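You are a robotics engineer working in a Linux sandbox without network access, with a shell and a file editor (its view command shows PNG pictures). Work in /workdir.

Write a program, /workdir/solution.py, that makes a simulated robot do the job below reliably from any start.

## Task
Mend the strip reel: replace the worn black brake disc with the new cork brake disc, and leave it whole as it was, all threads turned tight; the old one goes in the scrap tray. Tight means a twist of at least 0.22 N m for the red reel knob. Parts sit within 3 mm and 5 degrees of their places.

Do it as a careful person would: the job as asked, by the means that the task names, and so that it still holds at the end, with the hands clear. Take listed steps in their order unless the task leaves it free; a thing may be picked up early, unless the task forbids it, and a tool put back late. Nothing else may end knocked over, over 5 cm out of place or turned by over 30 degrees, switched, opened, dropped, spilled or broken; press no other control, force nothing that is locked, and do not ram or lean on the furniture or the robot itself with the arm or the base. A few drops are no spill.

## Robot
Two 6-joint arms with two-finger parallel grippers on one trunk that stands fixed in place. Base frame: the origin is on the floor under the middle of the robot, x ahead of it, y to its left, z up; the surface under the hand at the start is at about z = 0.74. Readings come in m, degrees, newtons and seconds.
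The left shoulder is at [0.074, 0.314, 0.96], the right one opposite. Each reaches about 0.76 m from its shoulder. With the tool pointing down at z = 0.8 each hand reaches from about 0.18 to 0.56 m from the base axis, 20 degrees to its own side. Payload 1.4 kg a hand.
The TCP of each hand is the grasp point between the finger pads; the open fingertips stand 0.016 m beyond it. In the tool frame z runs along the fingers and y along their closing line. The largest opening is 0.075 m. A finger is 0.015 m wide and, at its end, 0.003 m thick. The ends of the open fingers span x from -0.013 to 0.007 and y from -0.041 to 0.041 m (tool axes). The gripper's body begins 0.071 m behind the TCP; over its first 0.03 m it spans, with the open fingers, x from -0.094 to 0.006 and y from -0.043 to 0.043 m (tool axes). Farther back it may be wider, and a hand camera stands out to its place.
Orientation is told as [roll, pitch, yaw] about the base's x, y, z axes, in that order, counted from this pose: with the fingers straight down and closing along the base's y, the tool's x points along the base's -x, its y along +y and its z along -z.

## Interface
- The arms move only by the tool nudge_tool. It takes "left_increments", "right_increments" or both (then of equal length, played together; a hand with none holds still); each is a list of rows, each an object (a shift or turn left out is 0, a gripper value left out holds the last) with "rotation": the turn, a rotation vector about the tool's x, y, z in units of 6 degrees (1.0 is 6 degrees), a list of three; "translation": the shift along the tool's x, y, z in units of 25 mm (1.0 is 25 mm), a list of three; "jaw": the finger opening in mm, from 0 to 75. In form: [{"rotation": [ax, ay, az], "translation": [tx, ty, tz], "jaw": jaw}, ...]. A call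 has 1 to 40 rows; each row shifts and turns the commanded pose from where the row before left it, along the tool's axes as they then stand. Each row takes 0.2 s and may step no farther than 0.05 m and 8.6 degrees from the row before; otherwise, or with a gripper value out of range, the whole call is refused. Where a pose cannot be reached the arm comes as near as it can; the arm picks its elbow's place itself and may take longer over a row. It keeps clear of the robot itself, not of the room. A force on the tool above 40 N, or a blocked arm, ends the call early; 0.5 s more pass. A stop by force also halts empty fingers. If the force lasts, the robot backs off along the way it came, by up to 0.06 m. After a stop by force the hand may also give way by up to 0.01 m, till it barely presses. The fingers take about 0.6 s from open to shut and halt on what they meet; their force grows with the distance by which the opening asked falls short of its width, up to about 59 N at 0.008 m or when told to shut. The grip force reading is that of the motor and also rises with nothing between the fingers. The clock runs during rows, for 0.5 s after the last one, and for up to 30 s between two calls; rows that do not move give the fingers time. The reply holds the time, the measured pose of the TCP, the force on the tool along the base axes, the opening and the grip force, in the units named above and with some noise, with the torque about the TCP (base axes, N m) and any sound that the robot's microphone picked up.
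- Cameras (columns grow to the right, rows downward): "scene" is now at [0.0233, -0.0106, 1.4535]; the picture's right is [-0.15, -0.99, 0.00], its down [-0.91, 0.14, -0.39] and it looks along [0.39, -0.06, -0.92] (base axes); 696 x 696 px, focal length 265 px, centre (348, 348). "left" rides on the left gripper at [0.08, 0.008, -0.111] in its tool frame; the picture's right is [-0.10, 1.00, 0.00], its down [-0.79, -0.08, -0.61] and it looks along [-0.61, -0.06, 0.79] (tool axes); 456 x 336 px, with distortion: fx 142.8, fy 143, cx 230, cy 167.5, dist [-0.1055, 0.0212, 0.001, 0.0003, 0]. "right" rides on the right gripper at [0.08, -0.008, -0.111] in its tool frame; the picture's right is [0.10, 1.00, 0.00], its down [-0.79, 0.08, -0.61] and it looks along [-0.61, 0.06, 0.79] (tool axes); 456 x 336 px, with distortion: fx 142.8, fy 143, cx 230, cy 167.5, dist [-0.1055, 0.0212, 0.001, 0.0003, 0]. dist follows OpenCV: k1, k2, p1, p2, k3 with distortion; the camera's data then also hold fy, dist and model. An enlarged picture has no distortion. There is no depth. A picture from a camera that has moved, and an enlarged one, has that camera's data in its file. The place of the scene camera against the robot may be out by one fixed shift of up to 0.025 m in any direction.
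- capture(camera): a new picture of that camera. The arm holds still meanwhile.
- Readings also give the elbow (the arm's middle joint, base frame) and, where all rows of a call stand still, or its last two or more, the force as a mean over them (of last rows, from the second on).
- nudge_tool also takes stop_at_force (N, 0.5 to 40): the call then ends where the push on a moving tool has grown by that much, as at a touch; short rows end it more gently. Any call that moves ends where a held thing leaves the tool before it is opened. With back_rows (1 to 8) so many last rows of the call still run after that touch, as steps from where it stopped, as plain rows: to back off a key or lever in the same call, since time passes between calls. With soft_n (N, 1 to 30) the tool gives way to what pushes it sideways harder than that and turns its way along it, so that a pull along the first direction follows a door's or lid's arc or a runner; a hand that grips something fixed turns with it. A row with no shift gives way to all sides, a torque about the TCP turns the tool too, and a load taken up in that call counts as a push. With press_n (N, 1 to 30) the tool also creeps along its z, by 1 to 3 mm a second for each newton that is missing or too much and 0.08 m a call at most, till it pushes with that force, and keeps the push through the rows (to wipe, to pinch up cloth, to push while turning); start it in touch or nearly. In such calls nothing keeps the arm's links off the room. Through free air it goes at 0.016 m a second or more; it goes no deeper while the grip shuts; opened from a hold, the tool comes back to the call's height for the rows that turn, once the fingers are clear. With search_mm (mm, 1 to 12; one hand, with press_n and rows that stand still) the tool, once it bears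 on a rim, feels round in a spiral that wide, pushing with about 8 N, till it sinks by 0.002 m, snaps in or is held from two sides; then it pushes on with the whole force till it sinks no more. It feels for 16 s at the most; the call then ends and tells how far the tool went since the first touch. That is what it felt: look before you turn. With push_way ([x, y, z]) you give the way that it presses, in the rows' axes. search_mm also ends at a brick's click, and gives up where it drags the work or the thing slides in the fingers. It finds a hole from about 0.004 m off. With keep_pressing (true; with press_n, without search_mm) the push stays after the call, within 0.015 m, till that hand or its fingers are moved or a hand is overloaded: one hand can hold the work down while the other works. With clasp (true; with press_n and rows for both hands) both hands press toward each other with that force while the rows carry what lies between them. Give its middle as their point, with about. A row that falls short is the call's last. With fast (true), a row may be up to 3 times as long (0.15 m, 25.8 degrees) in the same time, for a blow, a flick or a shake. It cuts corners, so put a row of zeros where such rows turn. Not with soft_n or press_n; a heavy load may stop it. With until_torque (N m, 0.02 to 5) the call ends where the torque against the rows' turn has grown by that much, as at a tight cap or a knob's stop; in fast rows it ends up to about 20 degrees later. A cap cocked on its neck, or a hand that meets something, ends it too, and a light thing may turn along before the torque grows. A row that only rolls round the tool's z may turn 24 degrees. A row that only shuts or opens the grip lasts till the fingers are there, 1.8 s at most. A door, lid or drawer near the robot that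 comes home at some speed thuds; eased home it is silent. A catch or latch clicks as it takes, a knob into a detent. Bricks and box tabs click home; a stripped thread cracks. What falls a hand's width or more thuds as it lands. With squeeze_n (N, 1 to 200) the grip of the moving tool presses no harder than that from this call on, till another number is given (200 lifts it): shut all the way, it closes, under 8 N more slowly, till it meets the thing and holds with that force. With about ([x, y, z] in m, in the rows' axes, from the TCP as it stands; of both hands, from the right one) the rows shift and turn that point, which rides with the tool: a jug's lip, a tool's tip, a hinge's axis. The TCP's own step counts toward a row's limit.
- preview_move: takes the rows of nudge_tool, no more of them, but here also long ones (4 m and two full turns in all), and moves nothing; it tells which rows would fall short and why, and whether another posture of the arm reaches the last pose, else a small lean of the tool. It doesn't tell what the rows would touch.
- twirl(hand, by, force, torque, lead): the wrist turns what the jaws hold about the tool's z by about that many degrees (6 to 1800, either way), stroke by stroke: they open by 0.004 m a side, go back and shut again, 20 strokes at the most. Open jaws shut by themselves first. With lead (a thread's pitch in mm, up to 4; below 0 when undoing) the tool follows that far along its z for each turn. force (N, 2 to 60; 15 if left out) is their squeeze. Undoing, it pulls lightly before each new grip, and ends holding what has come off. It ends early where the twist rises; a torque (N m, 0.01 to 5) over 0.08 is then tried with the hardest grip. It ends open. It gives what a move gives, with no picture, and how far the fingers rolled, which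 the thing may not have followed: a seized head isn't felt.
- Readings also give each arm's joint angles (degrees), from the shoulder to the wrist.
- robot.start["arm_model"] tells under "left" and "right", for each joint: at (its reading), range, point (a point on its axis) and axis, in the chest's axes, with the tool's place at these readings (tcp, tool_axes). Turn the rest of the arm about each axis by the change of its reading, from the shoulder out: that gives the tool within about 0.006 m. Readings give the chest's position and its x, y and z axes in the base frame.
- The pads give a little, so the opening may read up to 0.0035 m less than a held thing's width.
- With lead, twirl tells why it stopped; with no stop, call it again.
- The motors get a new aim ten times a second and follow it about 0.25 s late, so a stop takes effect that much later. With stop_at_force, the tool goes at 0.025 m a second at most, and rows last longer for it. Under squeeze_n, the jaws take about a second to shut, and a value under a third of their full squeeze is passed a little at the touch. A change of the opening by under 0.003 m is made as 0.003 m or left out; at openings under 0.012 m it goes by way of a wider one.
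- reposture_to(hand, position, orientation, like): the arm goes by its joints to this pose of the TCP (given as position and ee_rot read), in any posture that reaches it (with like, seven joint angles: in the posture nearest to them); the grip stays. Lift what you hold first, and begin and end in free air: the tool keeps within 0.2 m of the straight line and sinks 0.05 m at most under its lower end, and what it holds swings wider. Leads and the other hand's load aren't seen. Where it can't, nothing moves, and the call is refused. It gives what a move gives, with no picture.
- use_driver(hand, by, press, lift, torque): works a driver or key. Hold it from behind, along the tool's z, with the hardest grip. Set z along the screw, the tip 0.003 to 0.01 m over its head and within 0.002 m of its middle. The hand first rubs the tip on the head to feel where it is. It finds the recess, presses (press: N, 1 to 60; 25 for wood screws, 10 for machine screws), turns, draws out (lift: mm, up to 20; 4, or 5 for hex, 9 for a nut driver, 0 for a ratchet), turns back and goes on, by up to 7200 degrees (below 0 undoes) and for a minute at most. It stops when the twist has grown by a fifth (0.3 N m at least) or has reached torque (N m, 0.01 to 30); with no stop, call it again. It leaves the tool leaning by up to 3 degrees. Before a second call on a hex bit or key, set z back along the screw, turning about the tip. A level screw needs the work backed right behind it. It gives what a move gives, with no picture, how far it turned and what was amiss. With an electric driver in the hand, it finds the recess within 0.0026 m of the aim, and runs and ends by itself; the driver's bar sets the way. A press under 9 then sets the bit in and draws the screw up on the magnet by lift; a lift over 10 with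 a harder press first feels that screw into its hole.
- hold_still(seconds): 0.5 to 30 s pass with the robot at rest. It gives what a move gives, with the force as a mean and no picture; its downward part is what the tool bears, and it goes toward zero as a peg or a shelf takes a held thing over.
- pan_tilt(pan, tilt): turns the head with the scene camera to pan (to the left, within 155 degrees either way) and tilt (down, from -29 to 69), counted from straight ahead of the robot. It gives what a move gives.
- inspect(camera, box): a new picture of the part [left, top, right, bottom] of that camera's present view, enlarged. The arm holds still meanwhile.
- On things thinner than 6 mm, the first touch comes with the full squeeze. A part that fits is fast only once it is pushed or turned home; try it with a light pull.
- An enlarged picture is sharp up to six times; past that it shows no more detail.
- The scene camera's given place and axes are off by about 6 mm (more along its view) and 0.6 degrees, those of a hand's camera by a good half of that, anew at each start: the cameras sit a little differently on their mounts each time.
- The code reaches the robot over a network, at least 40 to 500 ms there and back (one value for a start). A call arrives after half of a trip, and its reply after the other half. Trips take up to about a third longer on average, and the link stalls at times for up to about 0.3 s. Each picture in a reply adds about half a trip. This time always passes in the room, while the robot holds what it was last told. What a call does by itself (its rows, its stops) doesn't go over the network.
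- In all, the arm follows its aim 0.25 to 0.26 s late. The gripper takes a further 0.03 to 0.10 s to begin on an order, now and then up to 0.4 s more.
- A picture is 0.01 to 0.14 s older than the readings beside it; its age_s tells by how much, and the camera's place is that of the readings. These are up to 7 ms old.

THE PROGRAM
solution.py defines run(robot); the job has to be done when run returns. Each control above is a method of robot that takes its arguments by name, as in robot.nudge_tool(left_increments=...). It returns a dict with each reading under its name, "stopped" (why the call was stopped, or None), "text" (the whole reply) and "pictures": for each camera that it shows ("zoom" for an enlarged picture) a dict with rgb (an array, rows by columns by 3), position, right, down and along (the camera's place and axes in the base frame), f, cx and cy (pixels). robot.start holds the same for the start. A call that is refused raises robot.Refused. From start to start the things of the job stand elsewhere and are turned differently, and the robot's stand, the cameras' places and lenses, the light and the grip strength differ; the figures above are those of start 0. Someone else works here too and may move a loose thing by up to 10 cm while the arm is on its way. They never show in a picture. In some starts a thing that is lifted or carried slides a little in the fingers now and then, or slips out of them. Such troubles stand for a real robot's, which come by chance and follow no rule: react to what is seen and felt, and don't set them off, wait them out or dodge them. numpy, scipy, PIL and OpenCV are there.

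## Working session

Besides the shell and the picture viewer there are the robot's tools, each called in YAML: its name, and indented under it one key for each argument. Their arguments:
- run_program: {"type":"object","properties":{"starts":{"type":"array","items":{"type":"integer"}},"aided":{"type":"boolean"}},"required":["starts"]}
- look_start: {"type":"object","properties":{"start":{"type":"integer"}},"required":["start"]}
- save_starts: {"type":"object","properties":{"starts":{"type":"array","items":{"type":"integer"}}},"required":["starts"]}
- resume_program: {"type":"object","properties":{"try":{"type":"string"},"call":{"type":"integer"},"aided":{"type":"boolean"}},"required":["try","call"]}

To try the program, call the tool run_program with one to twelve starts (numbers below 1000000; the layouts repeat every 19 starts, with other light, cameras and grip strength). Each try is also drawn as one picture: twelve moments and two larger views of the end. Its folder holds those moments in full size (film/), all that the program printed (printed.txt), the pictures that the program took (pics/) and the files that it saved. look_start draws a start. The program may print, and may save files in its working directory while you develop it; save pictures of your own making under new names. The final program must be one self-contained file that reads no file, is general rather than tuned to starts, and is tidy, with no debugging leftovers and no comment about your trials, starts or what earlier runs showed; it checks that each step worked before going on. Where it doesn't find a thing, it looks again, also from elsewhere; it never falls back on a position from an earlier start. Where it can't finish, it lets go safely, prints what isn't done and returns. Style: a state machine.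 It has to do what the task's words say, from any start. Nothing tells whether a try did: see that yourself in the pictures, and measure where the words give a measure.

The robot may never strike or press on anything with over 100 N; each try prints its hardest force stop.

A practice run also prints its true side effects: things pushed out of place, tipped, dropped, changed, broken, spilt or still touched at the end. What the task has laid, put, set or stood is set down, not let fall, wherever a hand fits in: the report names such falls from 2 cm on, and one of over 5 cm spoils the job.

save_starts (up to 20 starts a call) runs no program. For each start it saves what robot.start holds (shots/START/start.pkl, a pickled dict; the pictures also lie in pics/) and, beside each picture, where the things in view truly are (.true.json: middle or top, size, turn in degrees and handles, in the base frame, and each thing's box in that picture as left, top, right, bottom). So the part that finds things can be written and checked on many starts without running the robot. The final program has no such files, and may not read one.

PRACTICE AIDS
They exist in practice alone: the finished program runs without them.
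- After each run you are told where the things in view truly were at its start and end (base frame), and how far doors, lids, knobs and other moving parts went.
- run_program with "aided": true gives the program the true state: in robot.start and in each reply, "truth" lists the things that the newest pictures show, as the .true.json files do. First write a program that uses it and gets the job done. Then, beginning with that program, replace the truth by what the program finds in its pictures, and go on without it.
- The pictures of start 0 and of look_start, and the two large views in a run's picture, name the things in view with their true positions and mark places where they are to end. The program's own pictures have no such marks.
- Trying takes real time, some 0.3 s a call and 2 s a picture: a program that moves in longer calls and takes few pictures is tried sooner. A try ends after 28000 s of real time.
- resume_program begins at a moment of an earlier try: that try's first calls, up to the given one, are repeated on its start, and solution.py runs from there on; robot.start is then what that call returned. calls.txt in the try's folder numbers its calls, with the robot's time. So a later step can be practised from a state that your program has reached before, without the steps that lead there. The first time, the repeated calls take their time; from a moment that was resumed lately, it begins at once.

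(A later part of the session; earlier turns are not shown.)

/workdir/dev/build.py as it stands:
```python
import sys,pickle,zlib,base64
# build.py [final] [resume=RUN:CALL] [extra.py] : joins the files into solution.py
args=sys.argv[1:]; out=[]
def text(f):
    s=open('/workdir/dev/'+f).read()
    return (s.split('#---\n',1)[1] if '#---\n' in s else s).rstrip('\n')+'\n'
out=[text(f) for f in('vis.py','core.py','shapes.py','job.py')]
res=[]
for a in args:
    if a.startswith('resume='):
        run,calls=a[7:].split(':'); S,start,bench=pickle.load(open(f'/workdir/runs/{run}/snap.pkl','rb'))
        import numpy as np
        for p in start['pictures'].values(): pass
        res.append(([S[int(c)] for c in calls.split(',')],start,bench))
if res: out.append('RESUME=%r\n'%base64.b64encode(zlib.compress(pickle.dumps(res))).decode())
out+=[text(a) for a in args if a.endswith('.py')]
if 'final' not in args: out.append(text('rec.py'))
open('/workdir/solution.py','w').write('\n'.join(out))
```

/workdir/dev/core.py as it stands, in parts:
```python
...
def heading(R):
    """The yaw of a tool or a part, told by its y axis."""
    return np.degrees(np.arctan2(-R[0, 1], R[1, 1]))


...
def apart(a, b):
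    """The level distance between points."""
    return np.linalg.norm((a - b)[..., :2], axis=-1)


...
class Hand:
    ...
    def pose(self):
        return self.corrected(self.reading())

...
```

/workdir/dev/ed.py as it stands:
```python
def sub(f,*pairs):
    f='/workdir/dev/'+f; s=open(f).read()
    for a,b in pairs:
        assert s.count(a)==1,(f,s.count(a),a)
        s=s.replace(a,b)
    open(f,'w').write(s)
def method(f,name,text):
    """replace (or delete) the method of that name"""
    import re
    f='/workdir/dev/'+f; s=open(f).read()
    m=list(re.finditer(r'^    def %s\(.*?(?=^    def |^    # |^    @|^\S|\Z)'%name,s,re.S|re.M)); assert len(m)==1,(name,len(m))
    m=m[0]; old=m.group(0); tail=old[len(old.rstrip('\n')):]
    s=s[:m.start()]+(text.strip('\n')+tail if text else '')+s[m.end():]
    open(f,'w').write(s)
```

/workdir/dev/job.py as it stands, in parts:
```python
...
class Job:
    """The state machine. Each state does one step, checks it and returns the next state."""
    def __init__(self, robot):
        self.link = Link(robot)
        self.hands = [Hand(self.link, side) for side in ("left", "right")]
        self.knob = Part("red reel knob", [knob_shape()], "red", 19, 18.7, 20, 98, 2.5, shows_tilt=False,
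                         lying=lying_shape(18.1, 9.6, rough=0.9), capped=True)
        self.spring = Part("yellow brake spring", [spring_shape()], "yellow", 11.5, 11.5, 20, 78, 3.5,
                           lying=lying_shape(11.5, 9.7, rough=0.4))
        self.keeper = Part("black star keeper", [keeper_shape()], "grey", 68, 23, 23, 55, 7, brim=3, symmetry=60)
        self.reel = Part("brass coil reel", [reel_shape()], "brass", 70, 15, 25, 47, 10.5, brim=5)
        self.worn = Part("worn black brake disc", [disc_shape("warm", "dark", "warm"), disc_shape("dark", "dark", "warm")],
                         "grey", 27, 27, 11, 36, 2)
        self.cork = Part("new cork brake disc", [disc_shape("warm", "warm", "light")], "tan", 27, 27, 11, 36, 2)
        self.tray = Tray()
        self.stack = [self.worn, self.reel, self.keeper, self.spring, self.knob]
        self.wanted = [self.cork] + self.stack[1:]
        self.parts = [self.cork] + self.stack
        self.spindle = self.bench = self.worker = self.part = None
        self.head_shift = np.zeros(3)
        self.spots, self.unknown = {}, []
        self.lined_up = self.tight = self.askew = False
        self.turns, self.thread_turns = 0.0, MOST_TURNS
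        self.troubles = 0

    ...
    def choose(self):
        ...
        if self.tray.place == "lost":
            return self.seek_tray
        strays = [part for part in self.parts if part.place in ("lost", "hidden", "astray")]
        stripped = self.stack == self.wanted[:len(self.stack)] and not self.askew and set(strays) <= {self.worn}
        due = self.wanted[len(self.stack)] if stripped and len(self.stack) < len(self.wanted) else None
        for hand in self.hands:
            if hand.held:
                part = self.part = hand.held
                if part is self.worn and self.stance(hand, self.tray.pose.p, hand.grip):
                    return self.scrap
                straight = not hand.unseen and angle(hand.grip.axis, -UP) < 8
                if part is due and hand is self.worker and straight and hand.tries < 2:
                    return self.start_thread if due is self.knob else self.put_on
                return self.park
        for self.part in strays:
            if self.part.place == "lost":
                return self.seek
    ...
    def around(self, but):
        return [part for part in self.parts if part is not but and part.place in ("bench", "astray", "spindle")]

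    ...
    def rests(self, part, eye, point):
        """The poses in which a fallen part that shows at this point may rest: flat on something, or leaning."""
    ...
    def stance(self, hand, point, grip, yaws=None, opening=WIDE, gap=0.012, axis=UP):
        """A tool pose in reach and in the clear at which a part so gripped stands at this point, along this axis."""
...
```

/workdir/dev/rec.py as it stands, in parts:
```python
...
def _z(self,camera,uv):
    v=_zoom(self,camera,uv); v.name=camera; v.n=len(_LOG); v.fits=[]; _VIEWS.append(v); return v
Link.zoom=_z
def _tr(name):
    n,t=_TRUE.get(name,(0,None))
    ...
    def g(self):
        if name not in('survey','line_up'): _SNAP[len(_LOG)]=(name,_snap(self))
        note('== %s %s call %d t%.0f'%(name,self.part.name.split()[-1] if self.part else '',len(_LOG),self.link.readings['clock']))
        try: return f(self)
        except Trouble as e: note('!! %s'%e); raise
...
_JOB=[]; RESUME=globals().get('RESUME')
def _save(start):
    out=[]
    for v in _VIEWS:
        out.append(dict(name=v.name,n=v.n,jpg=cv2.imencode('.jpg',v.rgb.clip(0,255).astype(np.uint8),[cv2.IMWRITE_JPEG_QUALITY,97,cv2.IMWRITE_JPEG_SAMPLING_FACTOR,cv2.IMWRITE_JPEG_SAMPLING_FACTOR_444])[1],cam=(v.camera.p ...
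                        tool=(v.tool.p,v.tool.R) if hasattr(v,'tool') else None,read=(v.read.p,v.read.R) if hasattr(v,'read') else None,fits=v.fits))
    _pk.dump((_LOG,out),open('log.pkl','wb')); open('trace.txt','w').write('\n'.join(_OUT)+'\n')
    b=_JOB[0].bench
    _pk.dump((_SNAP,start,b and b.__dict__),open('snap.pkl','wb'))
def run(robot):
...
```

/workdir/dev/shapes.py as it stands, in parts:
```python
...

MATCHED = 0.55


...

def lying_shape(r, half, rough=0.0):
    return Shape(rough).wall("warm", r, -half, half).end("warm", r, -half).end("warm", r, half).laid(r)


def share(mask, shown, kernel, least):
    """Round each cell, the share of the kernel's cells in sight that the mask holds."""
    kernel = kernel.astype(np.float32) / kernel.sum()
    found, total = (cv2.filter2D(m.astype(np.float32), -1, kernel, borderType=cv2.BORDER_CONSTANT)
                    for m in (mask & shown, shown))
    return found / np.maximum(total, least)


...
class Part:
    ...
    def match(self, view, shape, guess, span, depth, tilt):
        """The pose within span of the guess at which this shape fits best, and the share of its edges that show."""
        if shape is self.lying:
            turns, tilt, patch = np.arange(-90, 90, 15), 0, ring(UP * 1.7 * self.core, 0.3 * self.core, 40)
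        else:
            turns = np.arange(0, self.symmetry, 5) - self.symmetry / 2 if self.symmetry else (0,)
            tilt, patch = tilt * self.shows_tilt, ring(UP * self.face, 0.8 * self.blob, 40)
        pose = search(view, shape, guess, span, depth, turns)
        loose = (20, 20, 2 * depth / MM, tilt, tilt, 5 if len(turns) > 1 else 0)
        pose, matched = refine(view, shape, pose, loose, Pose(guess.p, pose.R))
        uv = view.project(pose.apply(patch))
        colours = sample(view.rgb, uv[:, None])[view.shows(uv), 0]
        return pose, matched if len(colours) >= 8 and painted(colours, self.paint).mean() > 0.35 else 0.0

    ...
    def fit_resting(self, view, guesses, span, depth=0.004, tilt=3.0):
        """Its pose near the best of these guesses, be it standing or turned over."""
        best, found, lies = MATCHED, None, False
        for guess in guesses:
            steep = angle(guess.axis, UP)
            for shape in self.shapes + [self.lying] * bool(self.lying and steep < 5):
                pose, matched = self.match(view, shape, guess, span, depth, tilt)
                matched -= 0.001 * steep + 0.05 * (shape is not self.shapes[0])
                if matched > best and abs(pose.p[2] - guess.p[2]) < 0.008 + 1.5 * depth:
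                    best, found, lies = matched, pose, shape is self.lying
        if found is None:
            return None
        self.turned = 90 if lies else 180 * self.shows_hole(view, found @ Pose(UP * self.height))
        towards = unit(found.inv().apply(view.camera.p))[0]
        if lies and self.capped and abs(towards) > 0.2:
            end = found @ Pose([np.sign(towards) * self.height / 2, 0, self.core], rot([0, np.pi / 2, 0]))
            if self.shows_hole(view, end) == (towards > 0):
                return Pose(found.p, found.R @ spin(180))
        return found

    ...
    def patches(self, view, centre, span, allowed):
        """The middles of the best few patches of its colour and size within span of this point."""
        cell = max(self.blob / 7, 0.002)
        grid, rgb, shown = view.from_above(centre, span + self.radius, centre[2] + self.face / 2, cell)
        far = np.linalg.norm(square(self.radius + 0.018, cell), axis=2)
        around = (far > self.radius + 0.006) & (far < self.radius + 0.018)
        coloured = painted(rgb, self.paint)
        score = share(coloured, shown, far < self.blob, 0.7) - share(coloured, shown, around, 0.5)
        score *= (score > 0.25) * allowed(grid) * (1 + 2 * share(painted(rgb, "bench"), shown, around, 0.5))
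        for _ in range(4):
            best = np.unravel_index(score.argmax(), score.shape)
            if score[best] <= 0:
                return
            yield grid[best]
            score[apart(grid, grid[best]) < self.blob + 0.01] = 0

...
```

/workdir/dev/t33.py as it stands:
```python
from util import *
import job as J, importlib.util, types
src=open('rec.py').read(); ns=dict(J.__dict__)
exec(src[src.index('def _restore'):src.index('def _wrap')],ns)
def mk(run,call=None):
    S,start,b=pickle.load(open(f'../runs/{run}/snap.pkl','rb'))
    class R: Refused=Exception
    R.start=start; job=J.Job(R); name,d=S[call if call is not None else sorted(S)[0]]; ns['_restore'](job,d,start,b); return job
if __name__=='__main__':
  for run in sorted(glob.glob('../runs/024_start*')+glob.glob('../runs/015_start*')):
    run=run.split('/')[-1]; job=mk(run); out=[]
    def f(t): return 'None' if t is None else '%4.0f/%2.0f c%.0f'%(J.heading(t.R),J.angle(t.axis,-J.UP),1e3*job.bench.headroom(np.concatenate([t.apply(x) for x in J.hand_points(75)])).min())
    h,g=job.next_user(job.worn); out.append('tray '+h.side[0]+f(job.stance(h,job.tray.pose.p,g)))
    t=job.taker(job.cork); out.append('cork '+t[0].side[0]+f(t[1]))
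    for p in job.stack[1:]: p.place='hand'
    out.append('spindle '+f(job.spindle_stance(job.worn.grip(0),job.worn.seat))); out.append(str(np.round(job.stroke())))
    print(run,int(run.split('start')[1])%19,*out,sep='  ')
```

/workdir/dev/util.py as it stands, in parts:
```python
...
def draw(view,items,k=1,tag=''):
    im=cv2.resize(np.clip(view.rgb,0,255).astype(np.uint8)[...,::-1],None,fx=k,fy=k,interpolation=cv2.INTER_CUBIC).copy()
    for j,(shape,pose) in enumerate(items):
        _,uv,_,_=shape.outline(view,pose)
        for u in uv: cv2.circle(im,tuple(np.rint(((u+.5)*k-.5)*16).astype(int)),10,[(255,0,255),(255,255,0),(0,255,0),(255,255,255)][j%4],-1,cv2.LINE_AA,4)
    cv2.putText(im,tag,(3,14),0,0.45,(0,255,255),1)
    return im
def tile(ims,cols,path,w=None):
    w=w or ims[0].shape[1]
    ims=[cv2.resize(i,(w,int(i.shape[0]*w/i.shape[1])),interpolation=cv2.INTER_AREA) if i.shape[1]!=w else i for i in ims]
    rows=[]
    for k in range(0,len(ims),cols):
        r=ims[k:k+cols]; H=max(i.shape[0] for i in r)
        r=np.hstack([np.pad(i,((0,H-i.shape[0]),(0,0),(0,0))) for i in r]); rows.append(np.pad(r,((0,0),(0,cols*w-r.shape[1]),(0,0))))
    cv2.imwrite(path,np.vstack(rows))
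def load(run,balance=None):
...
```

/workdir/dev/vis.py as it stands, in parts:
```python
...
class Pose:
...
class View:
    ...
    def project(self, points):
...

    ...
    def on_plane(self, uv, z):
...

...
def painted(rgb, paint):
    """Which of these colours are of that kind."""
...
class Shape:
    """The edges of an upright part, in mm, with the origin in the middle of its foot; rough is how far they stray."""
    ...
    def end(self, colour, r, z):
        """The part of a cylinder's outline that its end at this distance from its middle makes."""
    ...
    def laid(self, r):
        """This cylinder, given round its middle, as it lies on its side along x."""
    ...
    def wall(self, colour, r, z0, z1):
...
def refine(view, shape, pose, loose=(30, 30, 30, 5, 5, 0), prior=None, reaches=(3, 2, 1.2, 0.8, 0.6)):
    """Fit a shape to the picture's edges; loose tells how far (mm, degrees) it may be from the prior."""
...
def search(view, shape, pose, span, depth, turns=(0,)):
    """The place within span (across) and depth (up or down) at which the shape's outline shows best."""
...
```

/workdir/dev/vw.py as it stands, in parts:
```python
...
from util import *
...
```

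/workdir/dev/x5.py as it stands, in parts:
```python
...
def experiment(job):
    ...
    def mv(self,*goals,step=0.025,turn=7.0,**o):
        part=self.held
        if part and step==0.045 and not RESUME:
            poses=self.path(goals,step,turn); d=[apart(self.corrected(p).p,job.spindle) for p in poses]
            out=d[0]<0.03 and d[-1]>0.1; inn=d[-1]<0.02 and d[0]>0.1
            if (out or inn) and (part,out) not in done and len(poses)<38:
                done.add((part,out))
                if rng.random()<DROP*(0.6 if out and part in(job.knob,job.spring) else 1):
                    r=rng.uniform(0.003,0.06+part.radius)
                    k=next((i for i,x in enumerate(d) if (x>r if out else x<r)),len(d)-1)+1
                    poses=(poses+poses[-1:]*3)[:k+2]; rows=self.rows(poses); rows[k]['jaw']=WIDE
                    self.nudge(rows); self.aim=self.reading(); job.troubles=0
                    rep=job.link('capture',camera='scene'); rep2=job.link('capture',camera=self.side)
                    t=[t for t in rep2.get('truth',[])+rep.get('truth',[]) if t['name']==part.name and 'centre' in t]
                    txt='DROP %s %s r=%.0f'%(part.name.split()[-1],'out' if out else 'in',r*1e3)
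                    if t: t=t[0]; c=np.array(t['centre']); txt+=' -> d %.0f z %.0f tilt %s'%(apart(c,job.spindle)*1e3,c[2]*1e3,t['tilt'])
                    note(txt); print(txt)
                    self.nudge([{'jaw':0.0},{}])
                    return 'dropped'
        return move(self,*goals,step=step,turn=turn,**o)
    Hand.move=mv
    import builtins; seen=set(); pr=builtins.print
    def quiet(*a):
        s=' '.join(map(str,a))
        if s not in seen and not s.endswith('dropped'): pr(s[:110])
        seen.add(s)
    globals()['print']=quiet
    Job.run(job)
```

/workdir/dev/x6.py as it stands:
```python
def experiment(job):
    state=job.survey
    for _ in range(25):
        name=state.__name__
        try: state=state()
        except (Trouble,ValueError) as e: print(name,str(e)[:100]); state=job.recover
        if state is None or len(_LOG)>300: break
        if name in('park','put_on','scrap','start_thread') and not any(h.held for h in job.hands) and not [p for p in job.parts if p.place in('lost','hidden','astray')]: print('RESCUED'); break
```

```bash
cd /workdir/dev; grep -E '^==|!!|fit ' ../runs/036_start7/trace.txt | cut -c1-110 | tail -14; python3 - <<'E'
from ed import *
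sub('x5.py',('''        part=self.held
        if part and''','''        part=self.held
        if len(_LOG)>1100: raise StopIteration
        if part and'''),('''    Job.run(job)''','''    try: Job.run(job)
    except StopIteration: pr('CAPPED')'''))
E
python3 build.py x5.py
```

```text
   fit v15 knob NONE 
   fit v21 knob [224.6 352.1 739.7] d [-0.3  0.3 -0.3] tilt [-0.  0.] yaw -0 TURNED 180 
== stand_up knob call 37 t324
   fit v22 knob [221.5 352.5 746.8] d [-3.   0.4  6.8] tilt [ 0. -0.] yaw -0 TURNED 180 
   fit v23 knob [222.2 353.1 744.5] d [0.7 0.7 4.5] tilt [ 0. -0.] yaw -0 TURNED 180 
   fit v24 knob [223.3 352.3 743.3] d [ 1.  -0.7  3.3] tilt [-0. -0.] yaw -0 TURNED 180 
== park knob call 49 t346
   fit v25 knob [289.  283.8 737. ] d [-2.5 -0.9 -3. ] tilt [-0. -0.] yaw 60 TURNED 90 
== stand_up knob call 56 t358
   fit v26 knob [288.7 282.9 738.4] d [ 2.   2.8 -1.6] tilt [-0. -0.] yaw 59 TURNED 90 
   fit v27 knob [289.3 283.6 738.5] d [ 0.7  0.8 -1.5] tilt [-0. -0.] yaw 59 TURNED 90 
   fit v28 knob [289.7 283.6 737.5] d [ 0.5  0.1 -2.5] tilt [-0. -0.] yaw 59 TURNED 90 
== park knob call 69 t380
   fit v29 knob [286.6 294.1 740.8] d [-4.   9.7  0.8] tilt [-0. -0.] yaw -54  
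```

run_program:
  starts: [0,1,2,3,4,5,6,7,8,9,10,11]
  aided: true

```text
start 0: the simulator could not run this start; take another

start 1: the simulator could not run this start; take another

start 2: the simulator could not run this start; take another

start 3: the program ran to its end; ended at 1660 s after 724 calls; force stops 0; side effects: reel brake worn was dropped, not set down; picture: runs/037_start3/film.png
truly, at the start (base frame, m): new cork brake disc middle [0.279, -0.042, 0.745], turned -158.0 degrees; brass coil reel middle [0.377, 0.08, 0.799], turned -90.0 degrees; black star keeper middle [0.377, 0.08, 0.806], turned -90.0 degrees; yellow brake spring middle [0.377, 0.08, 0.828], turned -90.0 degrees; red reel knob middle [0.377, 0.08, 0.848], turned -90.0 degrees; scrap tray top [0.3, -0.283, 0.744], turned -42.0 degrees; scrap tray middle [0.3, -0.283, 0.752], turned -42.0 degrees; strip reel leaflet middle [0.628, 0.046, 0.873], turned -81.0 degrees
truly, at the end (base frame, m): brass coil reel middle [0.377, 0.08, 0.799], turned -66.0 degrees; black star keeper middle [0.377, 0.08, 0.806], turned -90.0 degrees; yellow brake spring middle [0.377, 0.081, 0.828], turned 122.0 degrees; red reel knob middle [0.377, 0.08, 0.848], turned 93.0 degrees; worn black brake disc middle [0.246, 0.035, 0.767], turned -54.0 degrees; scrap tray top [0.3, -0.283, 0.744], turned -42.0 degrees; white plug middle [0.201, -0.592, 0.747], turned 0.0 degrees; yellow plug middle [0.285, -0.592, 0.747], turned 0.0 degrees; scrap tray middle [0.3, -0.283, 0.752], turned -42.0 degrees
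DROP keeper out r=35 -> d 101 z 783 tilt 32
DROP disc out r=14 -> d 131 z 767 tilt 90
seek: the worn black brake disc is nowhere in sight
DROP disc in r=6 -> d 66 z 752 tilt 164
DROP reel in r=16 -> d 4 z 799 tilt 0
DROP keeper in r=86 -> d 88 z 790 tilt 36
pick_up: the yellow brake spring lies a little way off
DROP spring in r=18 -> d 205 z 751 tilt 90
Not done: the worn black brake disc is not in the tray; the last check is not made.
calls 724 t 1660 cpu 393

start 4: the simulator could not run this start; take another

start 5: the simulator could not run this start; take another

start 6: the program ran to its end; ended at 577 s after 273 calls; force stops 0; side effects: none; picture: runs/037_start6/film.png
truly, at the start (base frame, m): new cork brake disc middle [0.379, -0.168, 0.745], turned 100.0 degrees; brass coil reel middle [0.427, 0.13, 0.799], turned -90.0 degrees; black star keeper middle [0.427, 0.13, 0.806], turned -90.0 degrees; yellow brake spring middle [0.427, 0.13, 0.828], turned -90.0 degrees; red reel knob middle [0.427, 0.13, 0.848], turned -90.0 degrees; scrap tray top [0.291, 0.014, 0.744], turned 9.0 degrees; scrap tray middle [0.291, 0.014, 0.752], turned 9.0 degrees; strip reel leaflet middle [0.701, 0.19, 0.873], turned -93.0 degrees
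truly, at the end (base frame, m): new cork brake disc middle [0.379, -0.168, 0.745], turned 100.0 degrees; brass coil reel middle [0.553, 0.036, 0.755], turned 172.0 degrees; black star keeper middle [0.307, 0.255, 0.752], turned -77.0 degrees; yellow brake spring middle [0.442, 0.429, 0.75], turned -52.0 degrees; red reel knob middle [0.367, 0.386, 0.75], turned 38.0 degrees; worn black brake disc middle [0.293, 0.015, 0.749], turned -119.0 degrees; scrap tray top [0.291, 0.014, 0.744], turned 9.0 degrees; white plug middle [0.251, -0.542, 0.747], turned 0.0 degrees; yellow plug middle [0.335, -0.542, 0.747], turned 0.0 degrees
DROP reel out r=45 -> d 150 z 755 tilt 170
seek: the brass coil reel is nowhere in sight
Not done: the new cork brake disc is not on the spindle; the brass coil reel is not on the spindle; the black 
calls 273 t 576 cpu 18

start 7: the program ran to its end; ended at 1289 s after 611 calls; force stops 0; side effects: none; picture: runs/037_start7/film.png
truly, at the start (base frame, m): new cork brake disc middle [0.341, 0.068, 0.745], turned 25.0 degrees; brass coil reel middle [0.427, 0.23, 0.799], turned -90.0 degrees; black star keeper middle [0.427, 0.23, 0.806], turned -90.0 degrees; red reel knob middle [0.427, 0.23, 0.848], turned -90.0 degrees; scrap tray top [0.325, -0.104, 0.744], turned -135.0 degrees; yellow plug middle [0.335, -0.442, 0.747], turned 1.0 degrees; scrap tray middle [0.325, -0.104, 0.752], turned -135.0 degrees; white plug middle [0.251, -0.442, 0.747], turned 1.0 degrees; strip reel leaflet middle [0.678, 0.181, 0.873], turned -85.0 degrees
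truly, at the end (base frame, m): brass coil reel middle [0.428, 0.23, 0.799], turned -68.0 degrees; black star keeper middle [0.427, 0.231, 0.806], turned -30.0 degrees; yellow brake spring middle [0.427, 0.231, 0.828], turned -49.0 degrees; red reel knob middle [0.427, 0.23, 0.848], turned -165.0 degrees; worn black brake disc middle [0.326, -0.107, 0.749], turned 147.0 degrees; scrap tray top [0.325, -0.104, 0.744], turned -135.0 degrees; white plug middle [0.251, -0.442, 0.747], turned 1.0 degrees; yellow plug middle [0.335, -0.442, 0.747], turned 1.0 degrees
DROP knob out r=14 -> d 160 z 751 tilt 2
DROP spring out r=65 -> d 87 z 750 tilt 0
take_off: the left hand was stopped on its way: stopped in row 6 (left hand): the held thing left the tool; th
pick_up: the brass coil reel lies a little way off
DROP reel in r=80 -> d 72 z 779 tilt 24
DROP keeper in r=60 -> d 114 z 782 tilt 28
Done: the cork disc is in, the knob is tight and the worn disc lies in the tray.
calls 611 t 1289 cpu 212

start 8: the simulator could not run this start; take another

start 9: the simulator could not run this start; take another

start 10: the simulator could not run this start; take another

start 11: the simulator could not run this start; take another
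```

```bash
df -h /workdir /tmp | cat; free -m; du -sh /workdir/runs; ls /workdir/runs | grep 037; ls /workdir/runs/037_start0 2>/dev/null; ps aux --sort=-%cpu | head -5 | cut -c1-150
```

```text
Filesystem      Size  Used Avail Use% Mounted on
/dev/vda        252G  4.8G   77G   6% /
/dev/vda        252G  4.8G   77G   6% /
               total        used        free      shared  buff/cache   available
Mem:            3984         372        3490          13         355        3611
Swap:              0           0           0
3.3G	/workdir/runs
037_start0
037_start1
037_start10
037_start11
037_start2
037_start3
037_start4
037_start5
037_start6
037_start7
037_start8
037_start9
pics
printed.txt
solution.py
USER       PID %CPU %MEM    VSZ   RSS TTY      STAT START   TIME COMMAND
root        51  1.5  0.0      0     0 ?        S    Dec28   7:07 [kswapd0]
root         1  0.6  0.3  66260 14000 ?        S<Ll Dec28   2:47 /process_api --firecracker-init --addr 0.0.0.0:2024 --max-ws-buffer-size 32768 --bloc
root     28274  0.2  0.0      0     0 ?        I    06:54   0:02 [kdamond.0]
```

```bash
cd /workdir/dev; grep -nE '^== seek disc|DROP disc' ../runs/037_start3/trace.txt | head; grep -A40 'DROP disc out' ../runs/037_start3/trace.txt | grep -E 'fit|==' | head -20
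```

```text
238:DROP disc out r=14 -> d 131 z 767 tilt 90
243:== seek disc call 227 t444
344:DROP disc in r=6 -> d 66 z 752 tilt 164
349:== seek disc call 353 t812
== recover disc call 226 t442
== seek disc call 227 t444
   fit v38 disc NONE  true [256.   21.  761.5] -54.0 90
   fit v39 disc NONE  true [256.   21.  761.5] -54.0 90
   fit v40 disc NONE  true [256.   21.  761.5] -54.0 90
   fit v41 disc NONE  true [256.   21.  761.5] -54.0 90
   fit v43 disc NONE  true [256.   21.  761.5] -54.0 90
   fit v44 disc NONE  true [256.   21.  761.5] -54.0 90
   fit v45 disc NONE  true [256.   21.  761.5] -54.0 90
   fit v46 disc NONE  true [256.   21.  761.5] -54.0 90
   fit v48 disc NONE  true [256.   21.  761.5] -54.0 90
   fit v49 disc NONE  true [256.   21.  761.5] -54.0 90
   fit v50 disc NONE  true [256.   21.  761.5] -54.0 90
   fit v51 disc NONE  true [256.   21.  761.5] -54.0 90
   fit v54 disc NONE  true [256.   21.  761.5] -54.0 90
   fit v56 disc NONE  true [256.   21.  761.5] -54.0 90
   fit v58 disc NONE  true [256.   21.  761.5] -54.0 90
   fit v61 disc NONE  true [256.   21.  761.5] -54.0 90
   fit v62 disc NONE  true [256.   21.  761.5] -54.0 90
   fit v63 disc NONE  true [256.   21.  761.5] -54.0 90
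```

```bash
cd /workdir/runs; for s in 0 1 2 4 5 8 9 10 11; do echo "$s: $(ls 037_start$s/pics | wc -l) pics; $(stat -c %y 037_start$s/printed.txt | cut -c12-19); $(tail -c 300 037_start$s/printed.txt | tr '\n' '|')"; done; stat -c '%n %y' 037_start{3,6,7}/trace.txt; rm -rf 031_start7/pics; cd ../dev; python3 vw.py 037_start3:52,53,54,55,56,58,62,63
```

```text
0: 196 pics; 06:24:09; DROP keeper out r=108 -> d 122 z 778 tilt 26|DROP reel out r=127 -> d 159 z 752 tilt 0|pick_up: the worn black brake disc lies a little way off|DROP reel in r=60 -> d 36 z 814 tilt 62|
1: 288 pics; 06:41:11; DROP disc out r=54 -> d 66 z 751 tilt 14|pick_up: the brass coil reel lies a little way off|DROP reel in r=84 -> d 81 z 779 tilt 24|DROP knob in r=52 -> d 43 z 807 tilt 0|
2: 242 pics; 06:47:07; DROP knob out r=38 -> d 42 z 808 tilt 0|DROP keeper in r=54 -> d 83 z 792 tilt 44|DROP spring in r=60 -> d 57 z 803 tilt 20|
4: 130 pics; 06:21:23; unscrew: the knob does not turn|DROP knob out r=45 -> d 57 z 807 tilt 1|pick_up: the red reel knob lies a little way off|pick_up: the red reel knob is not where it was|
5: 236 pics; 06:37:56; DROP keeper out r=72 -> d 89 z 787 tilt 37|DROP reel out r=41 -> d 52 z 803 tilt 57|pick_up: the brass coil reel lies a little way off|DROP disc out r=4 -> d 69 z 753 tilt 163|DROP keeper in r=88 -> d 86 z 787 tilt 37|
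8: 294 pics; 06:47:03; DROP knob out r=37 -> d 41 z 806 tilt 7|DROP spring out r=71 -> d 105 z 750 tilt 0|DROP reel out r=92 -> d 93 z 760 tilt 6|DROP disc in r=73 -> d 61 z 754 tilt 20|DROP reel in r=103 -> d 171 z 752 tilt 0|DROP knob in r=12 -> d 110 z 759 tilt 84|
9: 260 pics; 06:38:01; 5|DROP disc out r=20 -> d 87 z 753 tilt 163|pick_up: the worn black brake disc lies a little way off|pick_up: the worn black brake disc does not lie as it seemed to|pick_up: the new cork brake disc lies a little way off|DROP disc in r=83 -> d 69 z 753 tilt 18|DROP reel in r=99 -> d 83 z 776 tilt 21|
10: 284 pics; 06:24:36; DROP disc out r=54 -> d 98 z 751 tilt 14|pick_up: the worn black brake disc does not lie as it seemed to|DROP disc in r=36 -> d 78 z 754 tilt 160|DROP reel in r=114 -> d 77 z 777 tilt 22|
11: 308 pics; 06:37:44; DROP keeper out r=17 -> d 153 z 752 tilt 0|pick_up: the black star keeper lies a little way off|DROP disc out r=83 -> d 95 z 745 tilt 0|DROP reel in r=94 -> d 112 z 759 tilt 6|DROP keeper in r=58 -> d 87 z 788 tilt 39|
037_start3/trace.txt 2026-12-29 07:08:02.944889875 +0000
037_start6/trace.txt 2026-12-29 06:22:25.110587032 +0000
037_start7/trace.txt 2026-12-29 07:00:40.549941294 +0000
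```

View /workdir/v/a.png

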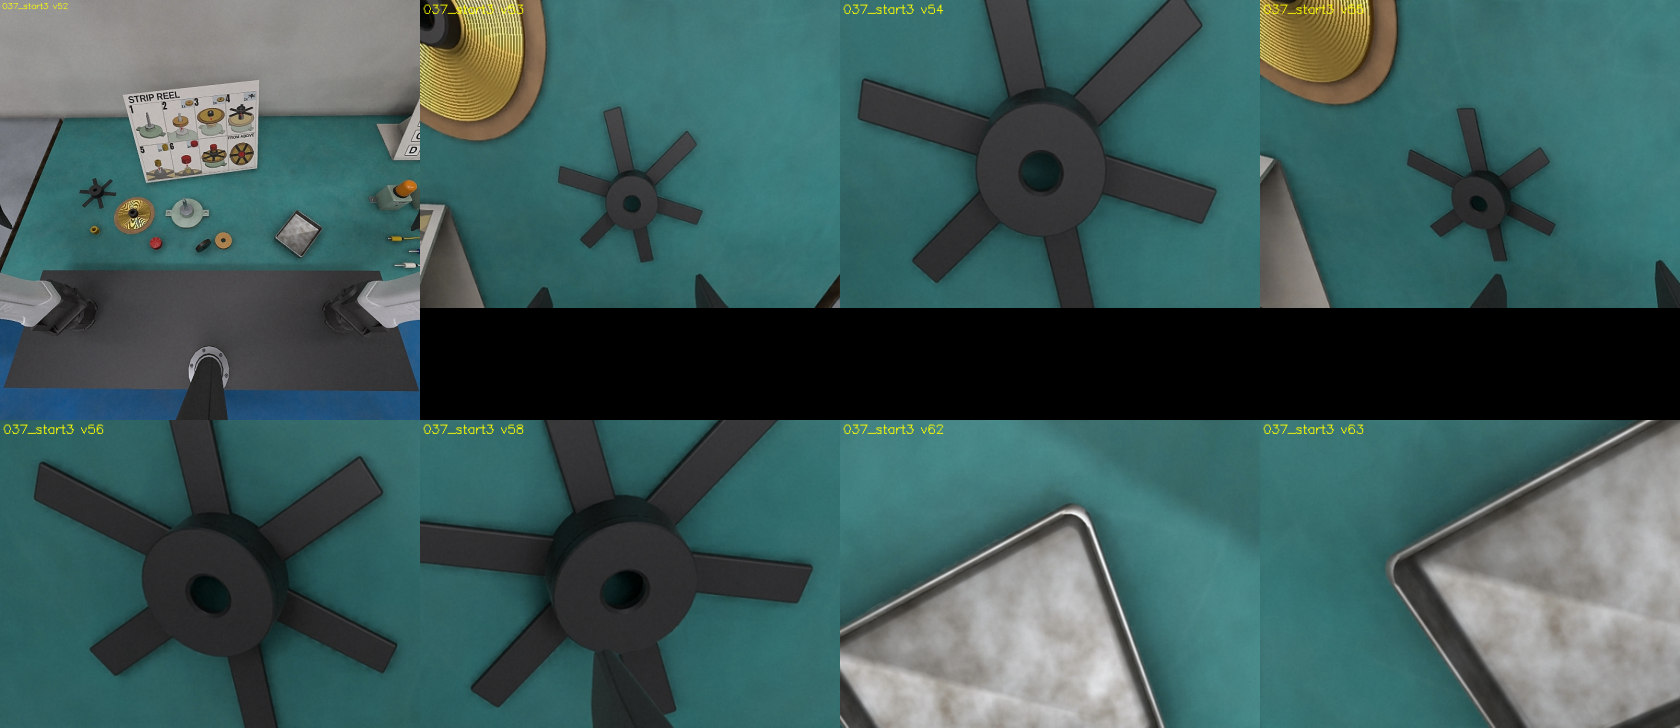

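```bash
cd /workdir/dev; python3 - <<'E'
from ed import *
sub('rec.py',('''v.fits=[]; _VIEWS.append(v); return v''','''v.fits=[]; _VIEWS.append(v)
    if len(_VIEWS)>4: _VIEWS[-5]=_pack(_VIEWS[-5])
    return v'''),
('''def _save(start):
    out=[]
    for v in _VIEWS:
        out.append(dict(''','''def _pack(v):
        return v if isinstance(v,dict) else (dict('''),
('''fits=v.fits))
''','''fits=v.fits))
def _save(start):
    out=[_pack(v) for v in _VIEWS]
'''))
E
cat > t35.py <<'E'
from t33 import *
import time
log,V=load('037_start3'); job=mk('037_start3',227); d=job.worn
print([ (i,v.name) for i,v in enumerate(V[36:66],36) if v.name=='scene'])
for i in(37,42,47,52):
    v=V[i]; print(i,[p*1e3 for p in d.patches(v,np.r_[d.pose.p[:2],.74],0.5 if v.name=='scene' else 0.1,job.on_bench)])
print(d.pose.p,[(p.name[-6:],p.pose.p*1e3) for p in job.around(d)])
E
python3 t35.py; cat ../runs/037_start9/printed.txt | cut -c1-120; cat ../runs/037_start4/printed.txt | cut -c1-120
```

```text
[(52, 'scene')]
37 [array([370.64,  37.19, 745.5 ]), array([370.64, 122.05, 745.5 ]), array([251.07,  14.05, 745.5 ]), array([343.64,  95.05, 745.5 ])]
42 [array([370.64,  37.19, 745.5 ]), array([235.64,  10.19, 745.5 ]), array([370.64, 122.05, 745.5 ]), array([343.64,  68.05, 745.5 ])]
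47 [array([370.64,  41.05, 745.5 ]), array([366.78, 125.91, 745.5 ]), array([339.78,  83.48, 745.5 ]), array([247.21,  -1.38, 745.5 ])]
52 [array([460.5 , 416.34, 745.5 ]), array([ 286.92, -243.24,  745.5 ]), array([ 317.78, -343.52,  745.5 ]), array([ 252.21, -281.81,  745.5 ])]
[0.3  0.05 0.87] [('e disc', array([274.97, -41.45, 740.  ])), ('l reel', array([367.95, 265.46, 740.  ])), ('keeper', array([457.89, 416.95, 740.  ])), ('spring', array([308.36, 386.58, 740.  ])), ('l knob', array([262.66, 175.13, 740.  ]))]
DROP keeper out r=107 -> d 117 z 777 tilt 25
DROP disc out r=20 -> d 87 z 753 tilt 163
pick_up: the worn black brake disc lies a little way off
pick_up: the worn black brake disc does not lie as it seemed to
pick_up: the new cork brake disc lies a little way off
DROP disc in r=83 -> d 69 z 753 tilt 18
DROP reel in r=99 -> d 83 z 776 tilt 21
unscrew: the knob does not turn
DROP knob out r=45 -> d 57 z 807 tilt 1
pick_up: the red reel knob lies a little way off
pick_up: the red reel knob is not where it was
```

```bash
cd /workdir/dev; grep -B14 'reel lies a little' ../runs/037_start7/trace.txt | sed -e 's/  */ /g' | cut -c1-150; grep -B10 'spring lies a little' ../runs/037_start3/trace.txt | sed -e 's/  */ /g' | cut -c1-150
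```

```text
 #328 t579 l n2 p [419.2 235.9 870.2] yaw -10.1 F [0.4, 0.3, 0.5] Tz -0.02 w 52.8 30.2 
 #329 t586 l n29 {'stop_at_force': 7} p [418.7 235.5 790.9] yaw -10.1 F [-0.6, 0.0, 5.1] Tz -0.02 w 52.8 30.9 
 #330 t587 l n2 p [418.7 235.6 791.3] yaw -10.1 F [0.7, 0.0, 0.1] Tz -0.02 w 71.7 0.0 
 #331 t589 l n6 p [417.7 235.5 831.7] yaw -10.1 F [-1.3, 0.1, -0.9] Tz 0.05 w 71.7 0.0 
 #332 t590 l n5 p [424. 236.3 889.3] yaw -9.9 F [0.3, -0.2, 0.9] Tz 0.03 w 71.7 0.1 
 spindle v81 [-0.1 0.7 -0.9]
 fit v82 disc [420.7 235.9 775.6] d [-0.8 0.1 -0.4] tilt [-0.2 0.1] yaw 29 true [426. 229. 775.5] 55.0 0
== pick_up reel call 334 t590
 #335 t594 l n10 p [362.9 404.8 886.2] yaw 18.9 F [-0.8, -1.6, 0.3] Tz -0.02 w 47.9 0.0 
 fit v83 reel [365.6 405.1 739.9] d [ 0.4 -0.3 -0.1] tilt [ 0.4 -0.3] yaw 29 true [373. 399. 739.5] -60.0 0
 #337 t596 l n5 p [362.2 405.5 806.5] yaw 18.9 F [0.4, 0.2, 0.2] Tz 0.01 w 47.9 0.1 
 fit v84 reel NONE true [444. 390. 739.5] -60.0 0
 fit v85 reel [436.8 397.4 739.2] d [ 1.2 2.4 -0.8] tilt [ 0.9 -0.4] yaw 29 true [444. 390. 739.5] -60.0 0
 fit v86 reel [436.7 397.3 738.6] d [-0.1 -0.2 -1.4] tilt [ 0.7 -0.4] yaw 29 true [444. 390. 739.5] -60.0 0
!! the brass coil reel lies a little way off
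 #503 t1084 l n4 p [372.7 80.3 888.7] yaw -61.5 F [-0.9, -0.1, 0.1] Tz -0.02 w 64.5 0.1 
 spindle v180 [-0.6 -0. 47.8]
 fit v181 keeper [372.4 81.4 795.5] d [-0.3 0.4 0.5] tilt [ 0.7 -0.5] yaw -31 true [377. 81. 794.5] -90.0 0
== pick_up spring call 505 t1084
 #506 t1090 l n16 p [306.5 384.7 888.5] yaw 19.5 F [0.6, 0.6, -0.5] Tz -0.02 w 41.6 0.1 
 fit v182 spring [306.2 388.3 739.2] d [-2.2 1.7 -0.8] tilt [ 0.4 -0.8] yaw 54 true [313. 381. 740.] -36.0 0
 #508 t1093 l n5 p [305. 388.3 800.9] yaw 19.7 F [0.5, 0.3, 0.8] Tz 0.0 w 41.6 0.3 
 fit v183 spring NONE true [269. 428. 740.] -29.0 0
 fit v184 spring [261.4 435. 740.6] d [-1.2 -1.8 0.6] tilt [ 0.8 -0.4] yaw 54 true [269. 428. 740.] -29.0 0
 fit v185 spring [261.4 435. 740.9] d [ 0. -0. 0.9] tilt [ 0.6 -0.9] yaw 54 true [269. 428. 740.] -29.0 0
!! the yellow brake spring lies a little way off
```

```bash
cd /workdir/dev; grep -l 'does not turn' ../runs/*/printed.txt; grep -h -B3 'does not turn' ../runs/0[12]*/trace.txt | cut -c1-260 | head -20
```

```text
../runs/037_start4/printed.txt
```

```bash
cd /workdir/dev; python3 - <<'E'
from ed import *
sub('job.py',
('''"grey", 27, 27, 11, 36, 2)''','''"grey", 27, 27, 11, 36, 2, lying=lying_shape(27, 5.2))'''),
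('''"tan", 27, 27, 11, 36, 2)''','''"tan", 27, 27, 11, 36, 2,
                         lying=lying_shape(27, 5.2))'''),
('''if part is self.worn and self.stance(hand, self.tray.pose.p, hand.grip):''','''if part is self.worn and not hand.unseen and self.stance(hand, self.tray.pose.p, hand.grip):'''),
)
sub('shapes.py',
('''        coloured = painted(rgb, self.paint)
''','''        coloured, bench = painted(rgb, self.paint), painted(rgb, "bench")
        if self.paint == "grey" and (bench & shown).any():
            coloured &= rgb[..., 1] < np.median(rgb[bench & shown, 1])
'''),
('''share(painted(rgb, "bench"), shown, around, 0.5))''','''share(bench, shown, around, 0.5))'''))
E
cat >> t35.py <<'E'
ims=[]
for i in(38,39,40,41,43,44,45,46,48,49,50,51):
    v=V[i]; g=J.Pose(*v.fits[0][2]); 
    if J.apart(g.p,np.array([.25,.02,0]))>0.05: continue
    t=time.time(); patch=v.on_plane(v.project(g.p+J.UP*d.face/2),0.74+d.face/2)
    p=d.fit_resting(v,job.rests(d,v.camera.p,patch),0.015,depth=0.008,tilt=5.0); print(i,g.p*1e3,None if p is None else (p.p*1e3,J.heading(p.R),d.turned),time.time()-t)
    ims.append(draw(v,[(d.lying,p)] if p else [],1,str(i)))
tile(ims,3,'../v/a.png',400)
E
python3 t35.py
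```

```text
[(52, 'scene')]
37 [array([247.21,   6.34, 745.5 ]), array([378.35,  75.76, 745.5 ])]
42 [array([235.64,  10.19, 745.5 ])]
47 [array([247.21,  -1.38, 745.5 ]), array([378.35,  64.19, 745.5 ])]
52 [array([460.5 , 416.34, 745.5 ]), array([ 244.5 , -274.09,  745.5 ]), array([163.5 , 478.05, 745.5 ]), array([ 155.78, -447.66,  745.5 ])]
[0.3  0.05 0.87] [('e disc', array([274.97, -41.45, 740.  ])), ('l reel', array([367.95, 265.46, 740.  ])), ('keeper', array([457.89, 416.95, 740.  ])), ('spring', array([308.36, 386.58, 740.  ])), ('l knob', array([262.66, 175.13, 740.  ]))]
39 [251.07  14.05 740.  ] None 1.476776123046875
43 [235.64  10.19 740.  ] (array([249.28,  21.28, 738.04]), np.float64(35.071684639808616), 90) 1.3612043857574463
51 [247.21  -1.38 740.  ] None 1.933777093887329
```

View /workdir/v/a.png

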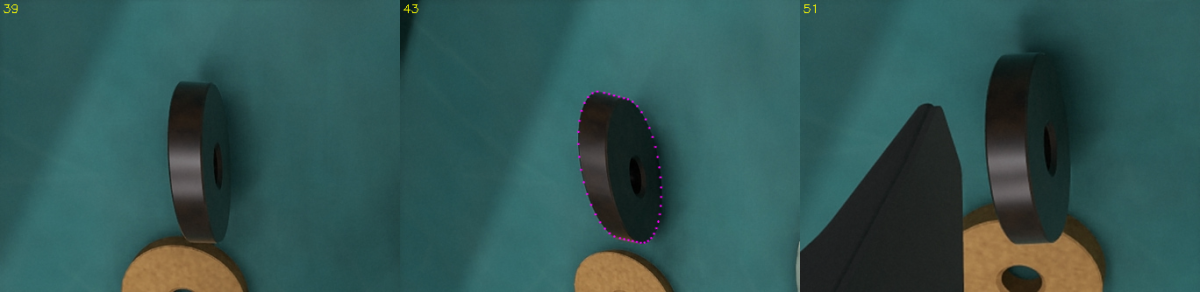

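```bash
cd /workdir/dev; python3 - <<'E'
from ed import *
sub('job.py',('''"grey", 27, 27, 11, 36, 2, lying=lying_shape(27, 5.2))''','''"grey", 27, 27, 11, 36, 2, lying=lying_shape(27, 5.2, "dark"))'''))
sub('shapes.py',('''def lying_shape(r, half, rough=0.0):
    return Shape(rough).wall("warm", r, -half, half).end("warm", r, -half).end("warm", r, half).laid(r)''',
'''def lying_shape(r, half, colour="warm", rough=0.0):
    return Shape(rough).wall(colour, r, -half, half).end(colour, r, -half).end(colour, r, half).laid(r)'''))
E
cat >> t35.py <<'E'
for i in(39,43,51):
    v=V[i]; g=J.Pose(*v.fits[0][2])
    for gg in(g,J.Pose([.2495,.0215,.74])):
        p,m=d.match(v,d.lying,gg,0.015,0.008,0); print(i,p.p*1e3,J.heading(p.R),m)
E
python3 t35.py | tail -9
```

```text
39 [251.07  14.05 740.  ] None 1.4579784870147705
43 [235.64  10.19 740.  ] (array([249.8 ,  21.61, 739.03]), np.float64(35.52143725600285), 90) 1.424745798110962
51 [247.21  -1.38 740.  ] None 2.018641710281372
39 [248.96  22.9  748.93] 29.01955541750232 0.5
39 [248.96  22.91 748.96] 29.03123934779341 0.46
43 [249.8   21.61 739.03] 35.521437256003 0.96
43 [249.81  21.61 739.05] 35.51915922666738 0.96
51 [240.33   4.32 738.66] -63.63482030603606 0.0
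51 [247.77  20.05 737.41] 30.198674891592372 0.40816326530612246
```

```bash
cd /workdir/dev; cat > t36.py <<'E'
from t33 import *
log,V=load('037_start3'); job=mk('037_start3',227); d=job.worn
for col in('dark','black','warm'):
  for step in(15,7.5):
    sh=J.lying_shape(27,5.2,col); out=[]
    for i in(39,43,51):
        v=V[i]; g=J.Pose(*v.fits[0][2])
        pose=J.search(v,sh,g,0.015,0.008,np.arange(-90,90,step))
        p,m=J.refine(v,sh,pose,(20,20,16,0,0,8),J.Pose(g.p,pose.R)); out.append('%s %.0f %.2f'%((p.p*1e3).round(),J.heading(p.R),m))
    print(col,step,out)
E
python3 t36.py
```

```text
dark 15 ['[249.  23. 749.] 29 0.48', '[250.  22. 739.] 36 0.96', '[240.   4. 738.] -64 0.35']
dark 7.5 ['[250.  21. 737.] 36 0.82', '[250.  22. 739.] 36 0.96', '[238.   7. 726.] 6 0.38']
black 15 ['[248.  20. 737.] 30 0.44', '[250.  22. 739.] 36 0.94', '[242.   8. 735.] 14 0.29']
black 7.5 ['[250.  21. 737.] 36 0.76', '[250.  22. 739.] 36 0.92', '[238.  14. 745.] 6 0.33']
warm 15 ['[246.  21. 726.] 31 0.28', '[249.  21. 738.] 35 0.66', '[243.   5. 732.] 17 0.25']
warm 7.5 ['[251.  21. 738.] 36 0.30', '[249.  21. 738.] 35 0.54', '[242.   9. 737.] 11 0.22']
```

```bash
cd /workdir/dev; python3 - <<'E'
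from ed import *
sub('shapes.py',('np.arange(-90, 90, 15)','np.arange(-90, 90, 7.5)'),
('''            for shape in self.shapes + [self.lying] * bool(self.lying and steep < 5):
''','''            for shape in self.shapes + [self.lying] * bool(self.lying and steep < 5):
                if shape is self.lying and best > SURE:
                    break
'''),('MATCHED = 0.55\n','MATCHED, SURE = 0.55, 0.85\n'))
E
python3 build.py resume=037_start3:227 x6.py
```

```text
(no output)
```

resume_program:
  try: "037_start3"
  call: 227

```text
start 3: the program ran to its end; ended at 599 s after 65 calls; force stops 0; side effects: none; picture: runs/038_start3/film.png
truly, at the start (base frame, m): new cork brake disc middle [0.279, -0.042, 0.745], turned -158.0 degrees; brass coil reel middle [0.377, 0.08, 0.799], turned -90.0 degrees; black star keeper middle [0.377, 0.08, 0.806], turned -90.0 degrees; yellow brake spring middle [0.377, 0.08, 0.828], turned -90.0 degrees; red reel knob middle [0.377, 0.08, 0.848], turned -90.0 degrees; scrap tray top [0.3, -0.283, 0.744], turned -42.0 degrees; scrap tray middle [0.3, -0.283, 0.752], turned -42.0 degrees; strip reel leaflet middle [0.628, 0.046, 0.873], turned -81.0 degrees
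truly, at the end (base frame, m): new cork brake disc middle [0.279, -0.042, 0.745], turned -158.0 degrees; brass coil reel middle [0.372, 0.262, 0.752], turned -62.0 degrees; black star keeper middle [0.461, 0.411, 0.752], turned 25.0 degrees; yellow brake spring middle [0.313, 0.381, 0.75], turned -36.0 degrees; red reel knob middle [0.269, 0.174, 0.75], turned -12.0 degrees; worn black brake disc middle [0.394, -0.048, 0.767], turned 38.0 degrees; scrap tray top [0.3, -0.283, 0.744], turned -42.0 degrees; strip reel leaflet middle [0.628, 0.046, 0.873], turned -81.0 degrees; white plug middle [0.201, -0.592, 0.747], turned 0.0 degrees; yellow plug middle [0.285, -0.592, 0.747], turned 0.0 degrees; scrap tray middle [0.3, -0.283, 0.752], turned -42.0 degrees
park the right hand was stopped on its way: stopped in row 5 (right hand): the held thing left the tool; 
stand_up the worn black brake disc is not where it was
stand_up the worn black brake disc is not where it was
stand_up the worn black brake disc is not where it was
stand_up the worn black brake disc is not where it was
calls 65 t 598 cpu 57
```

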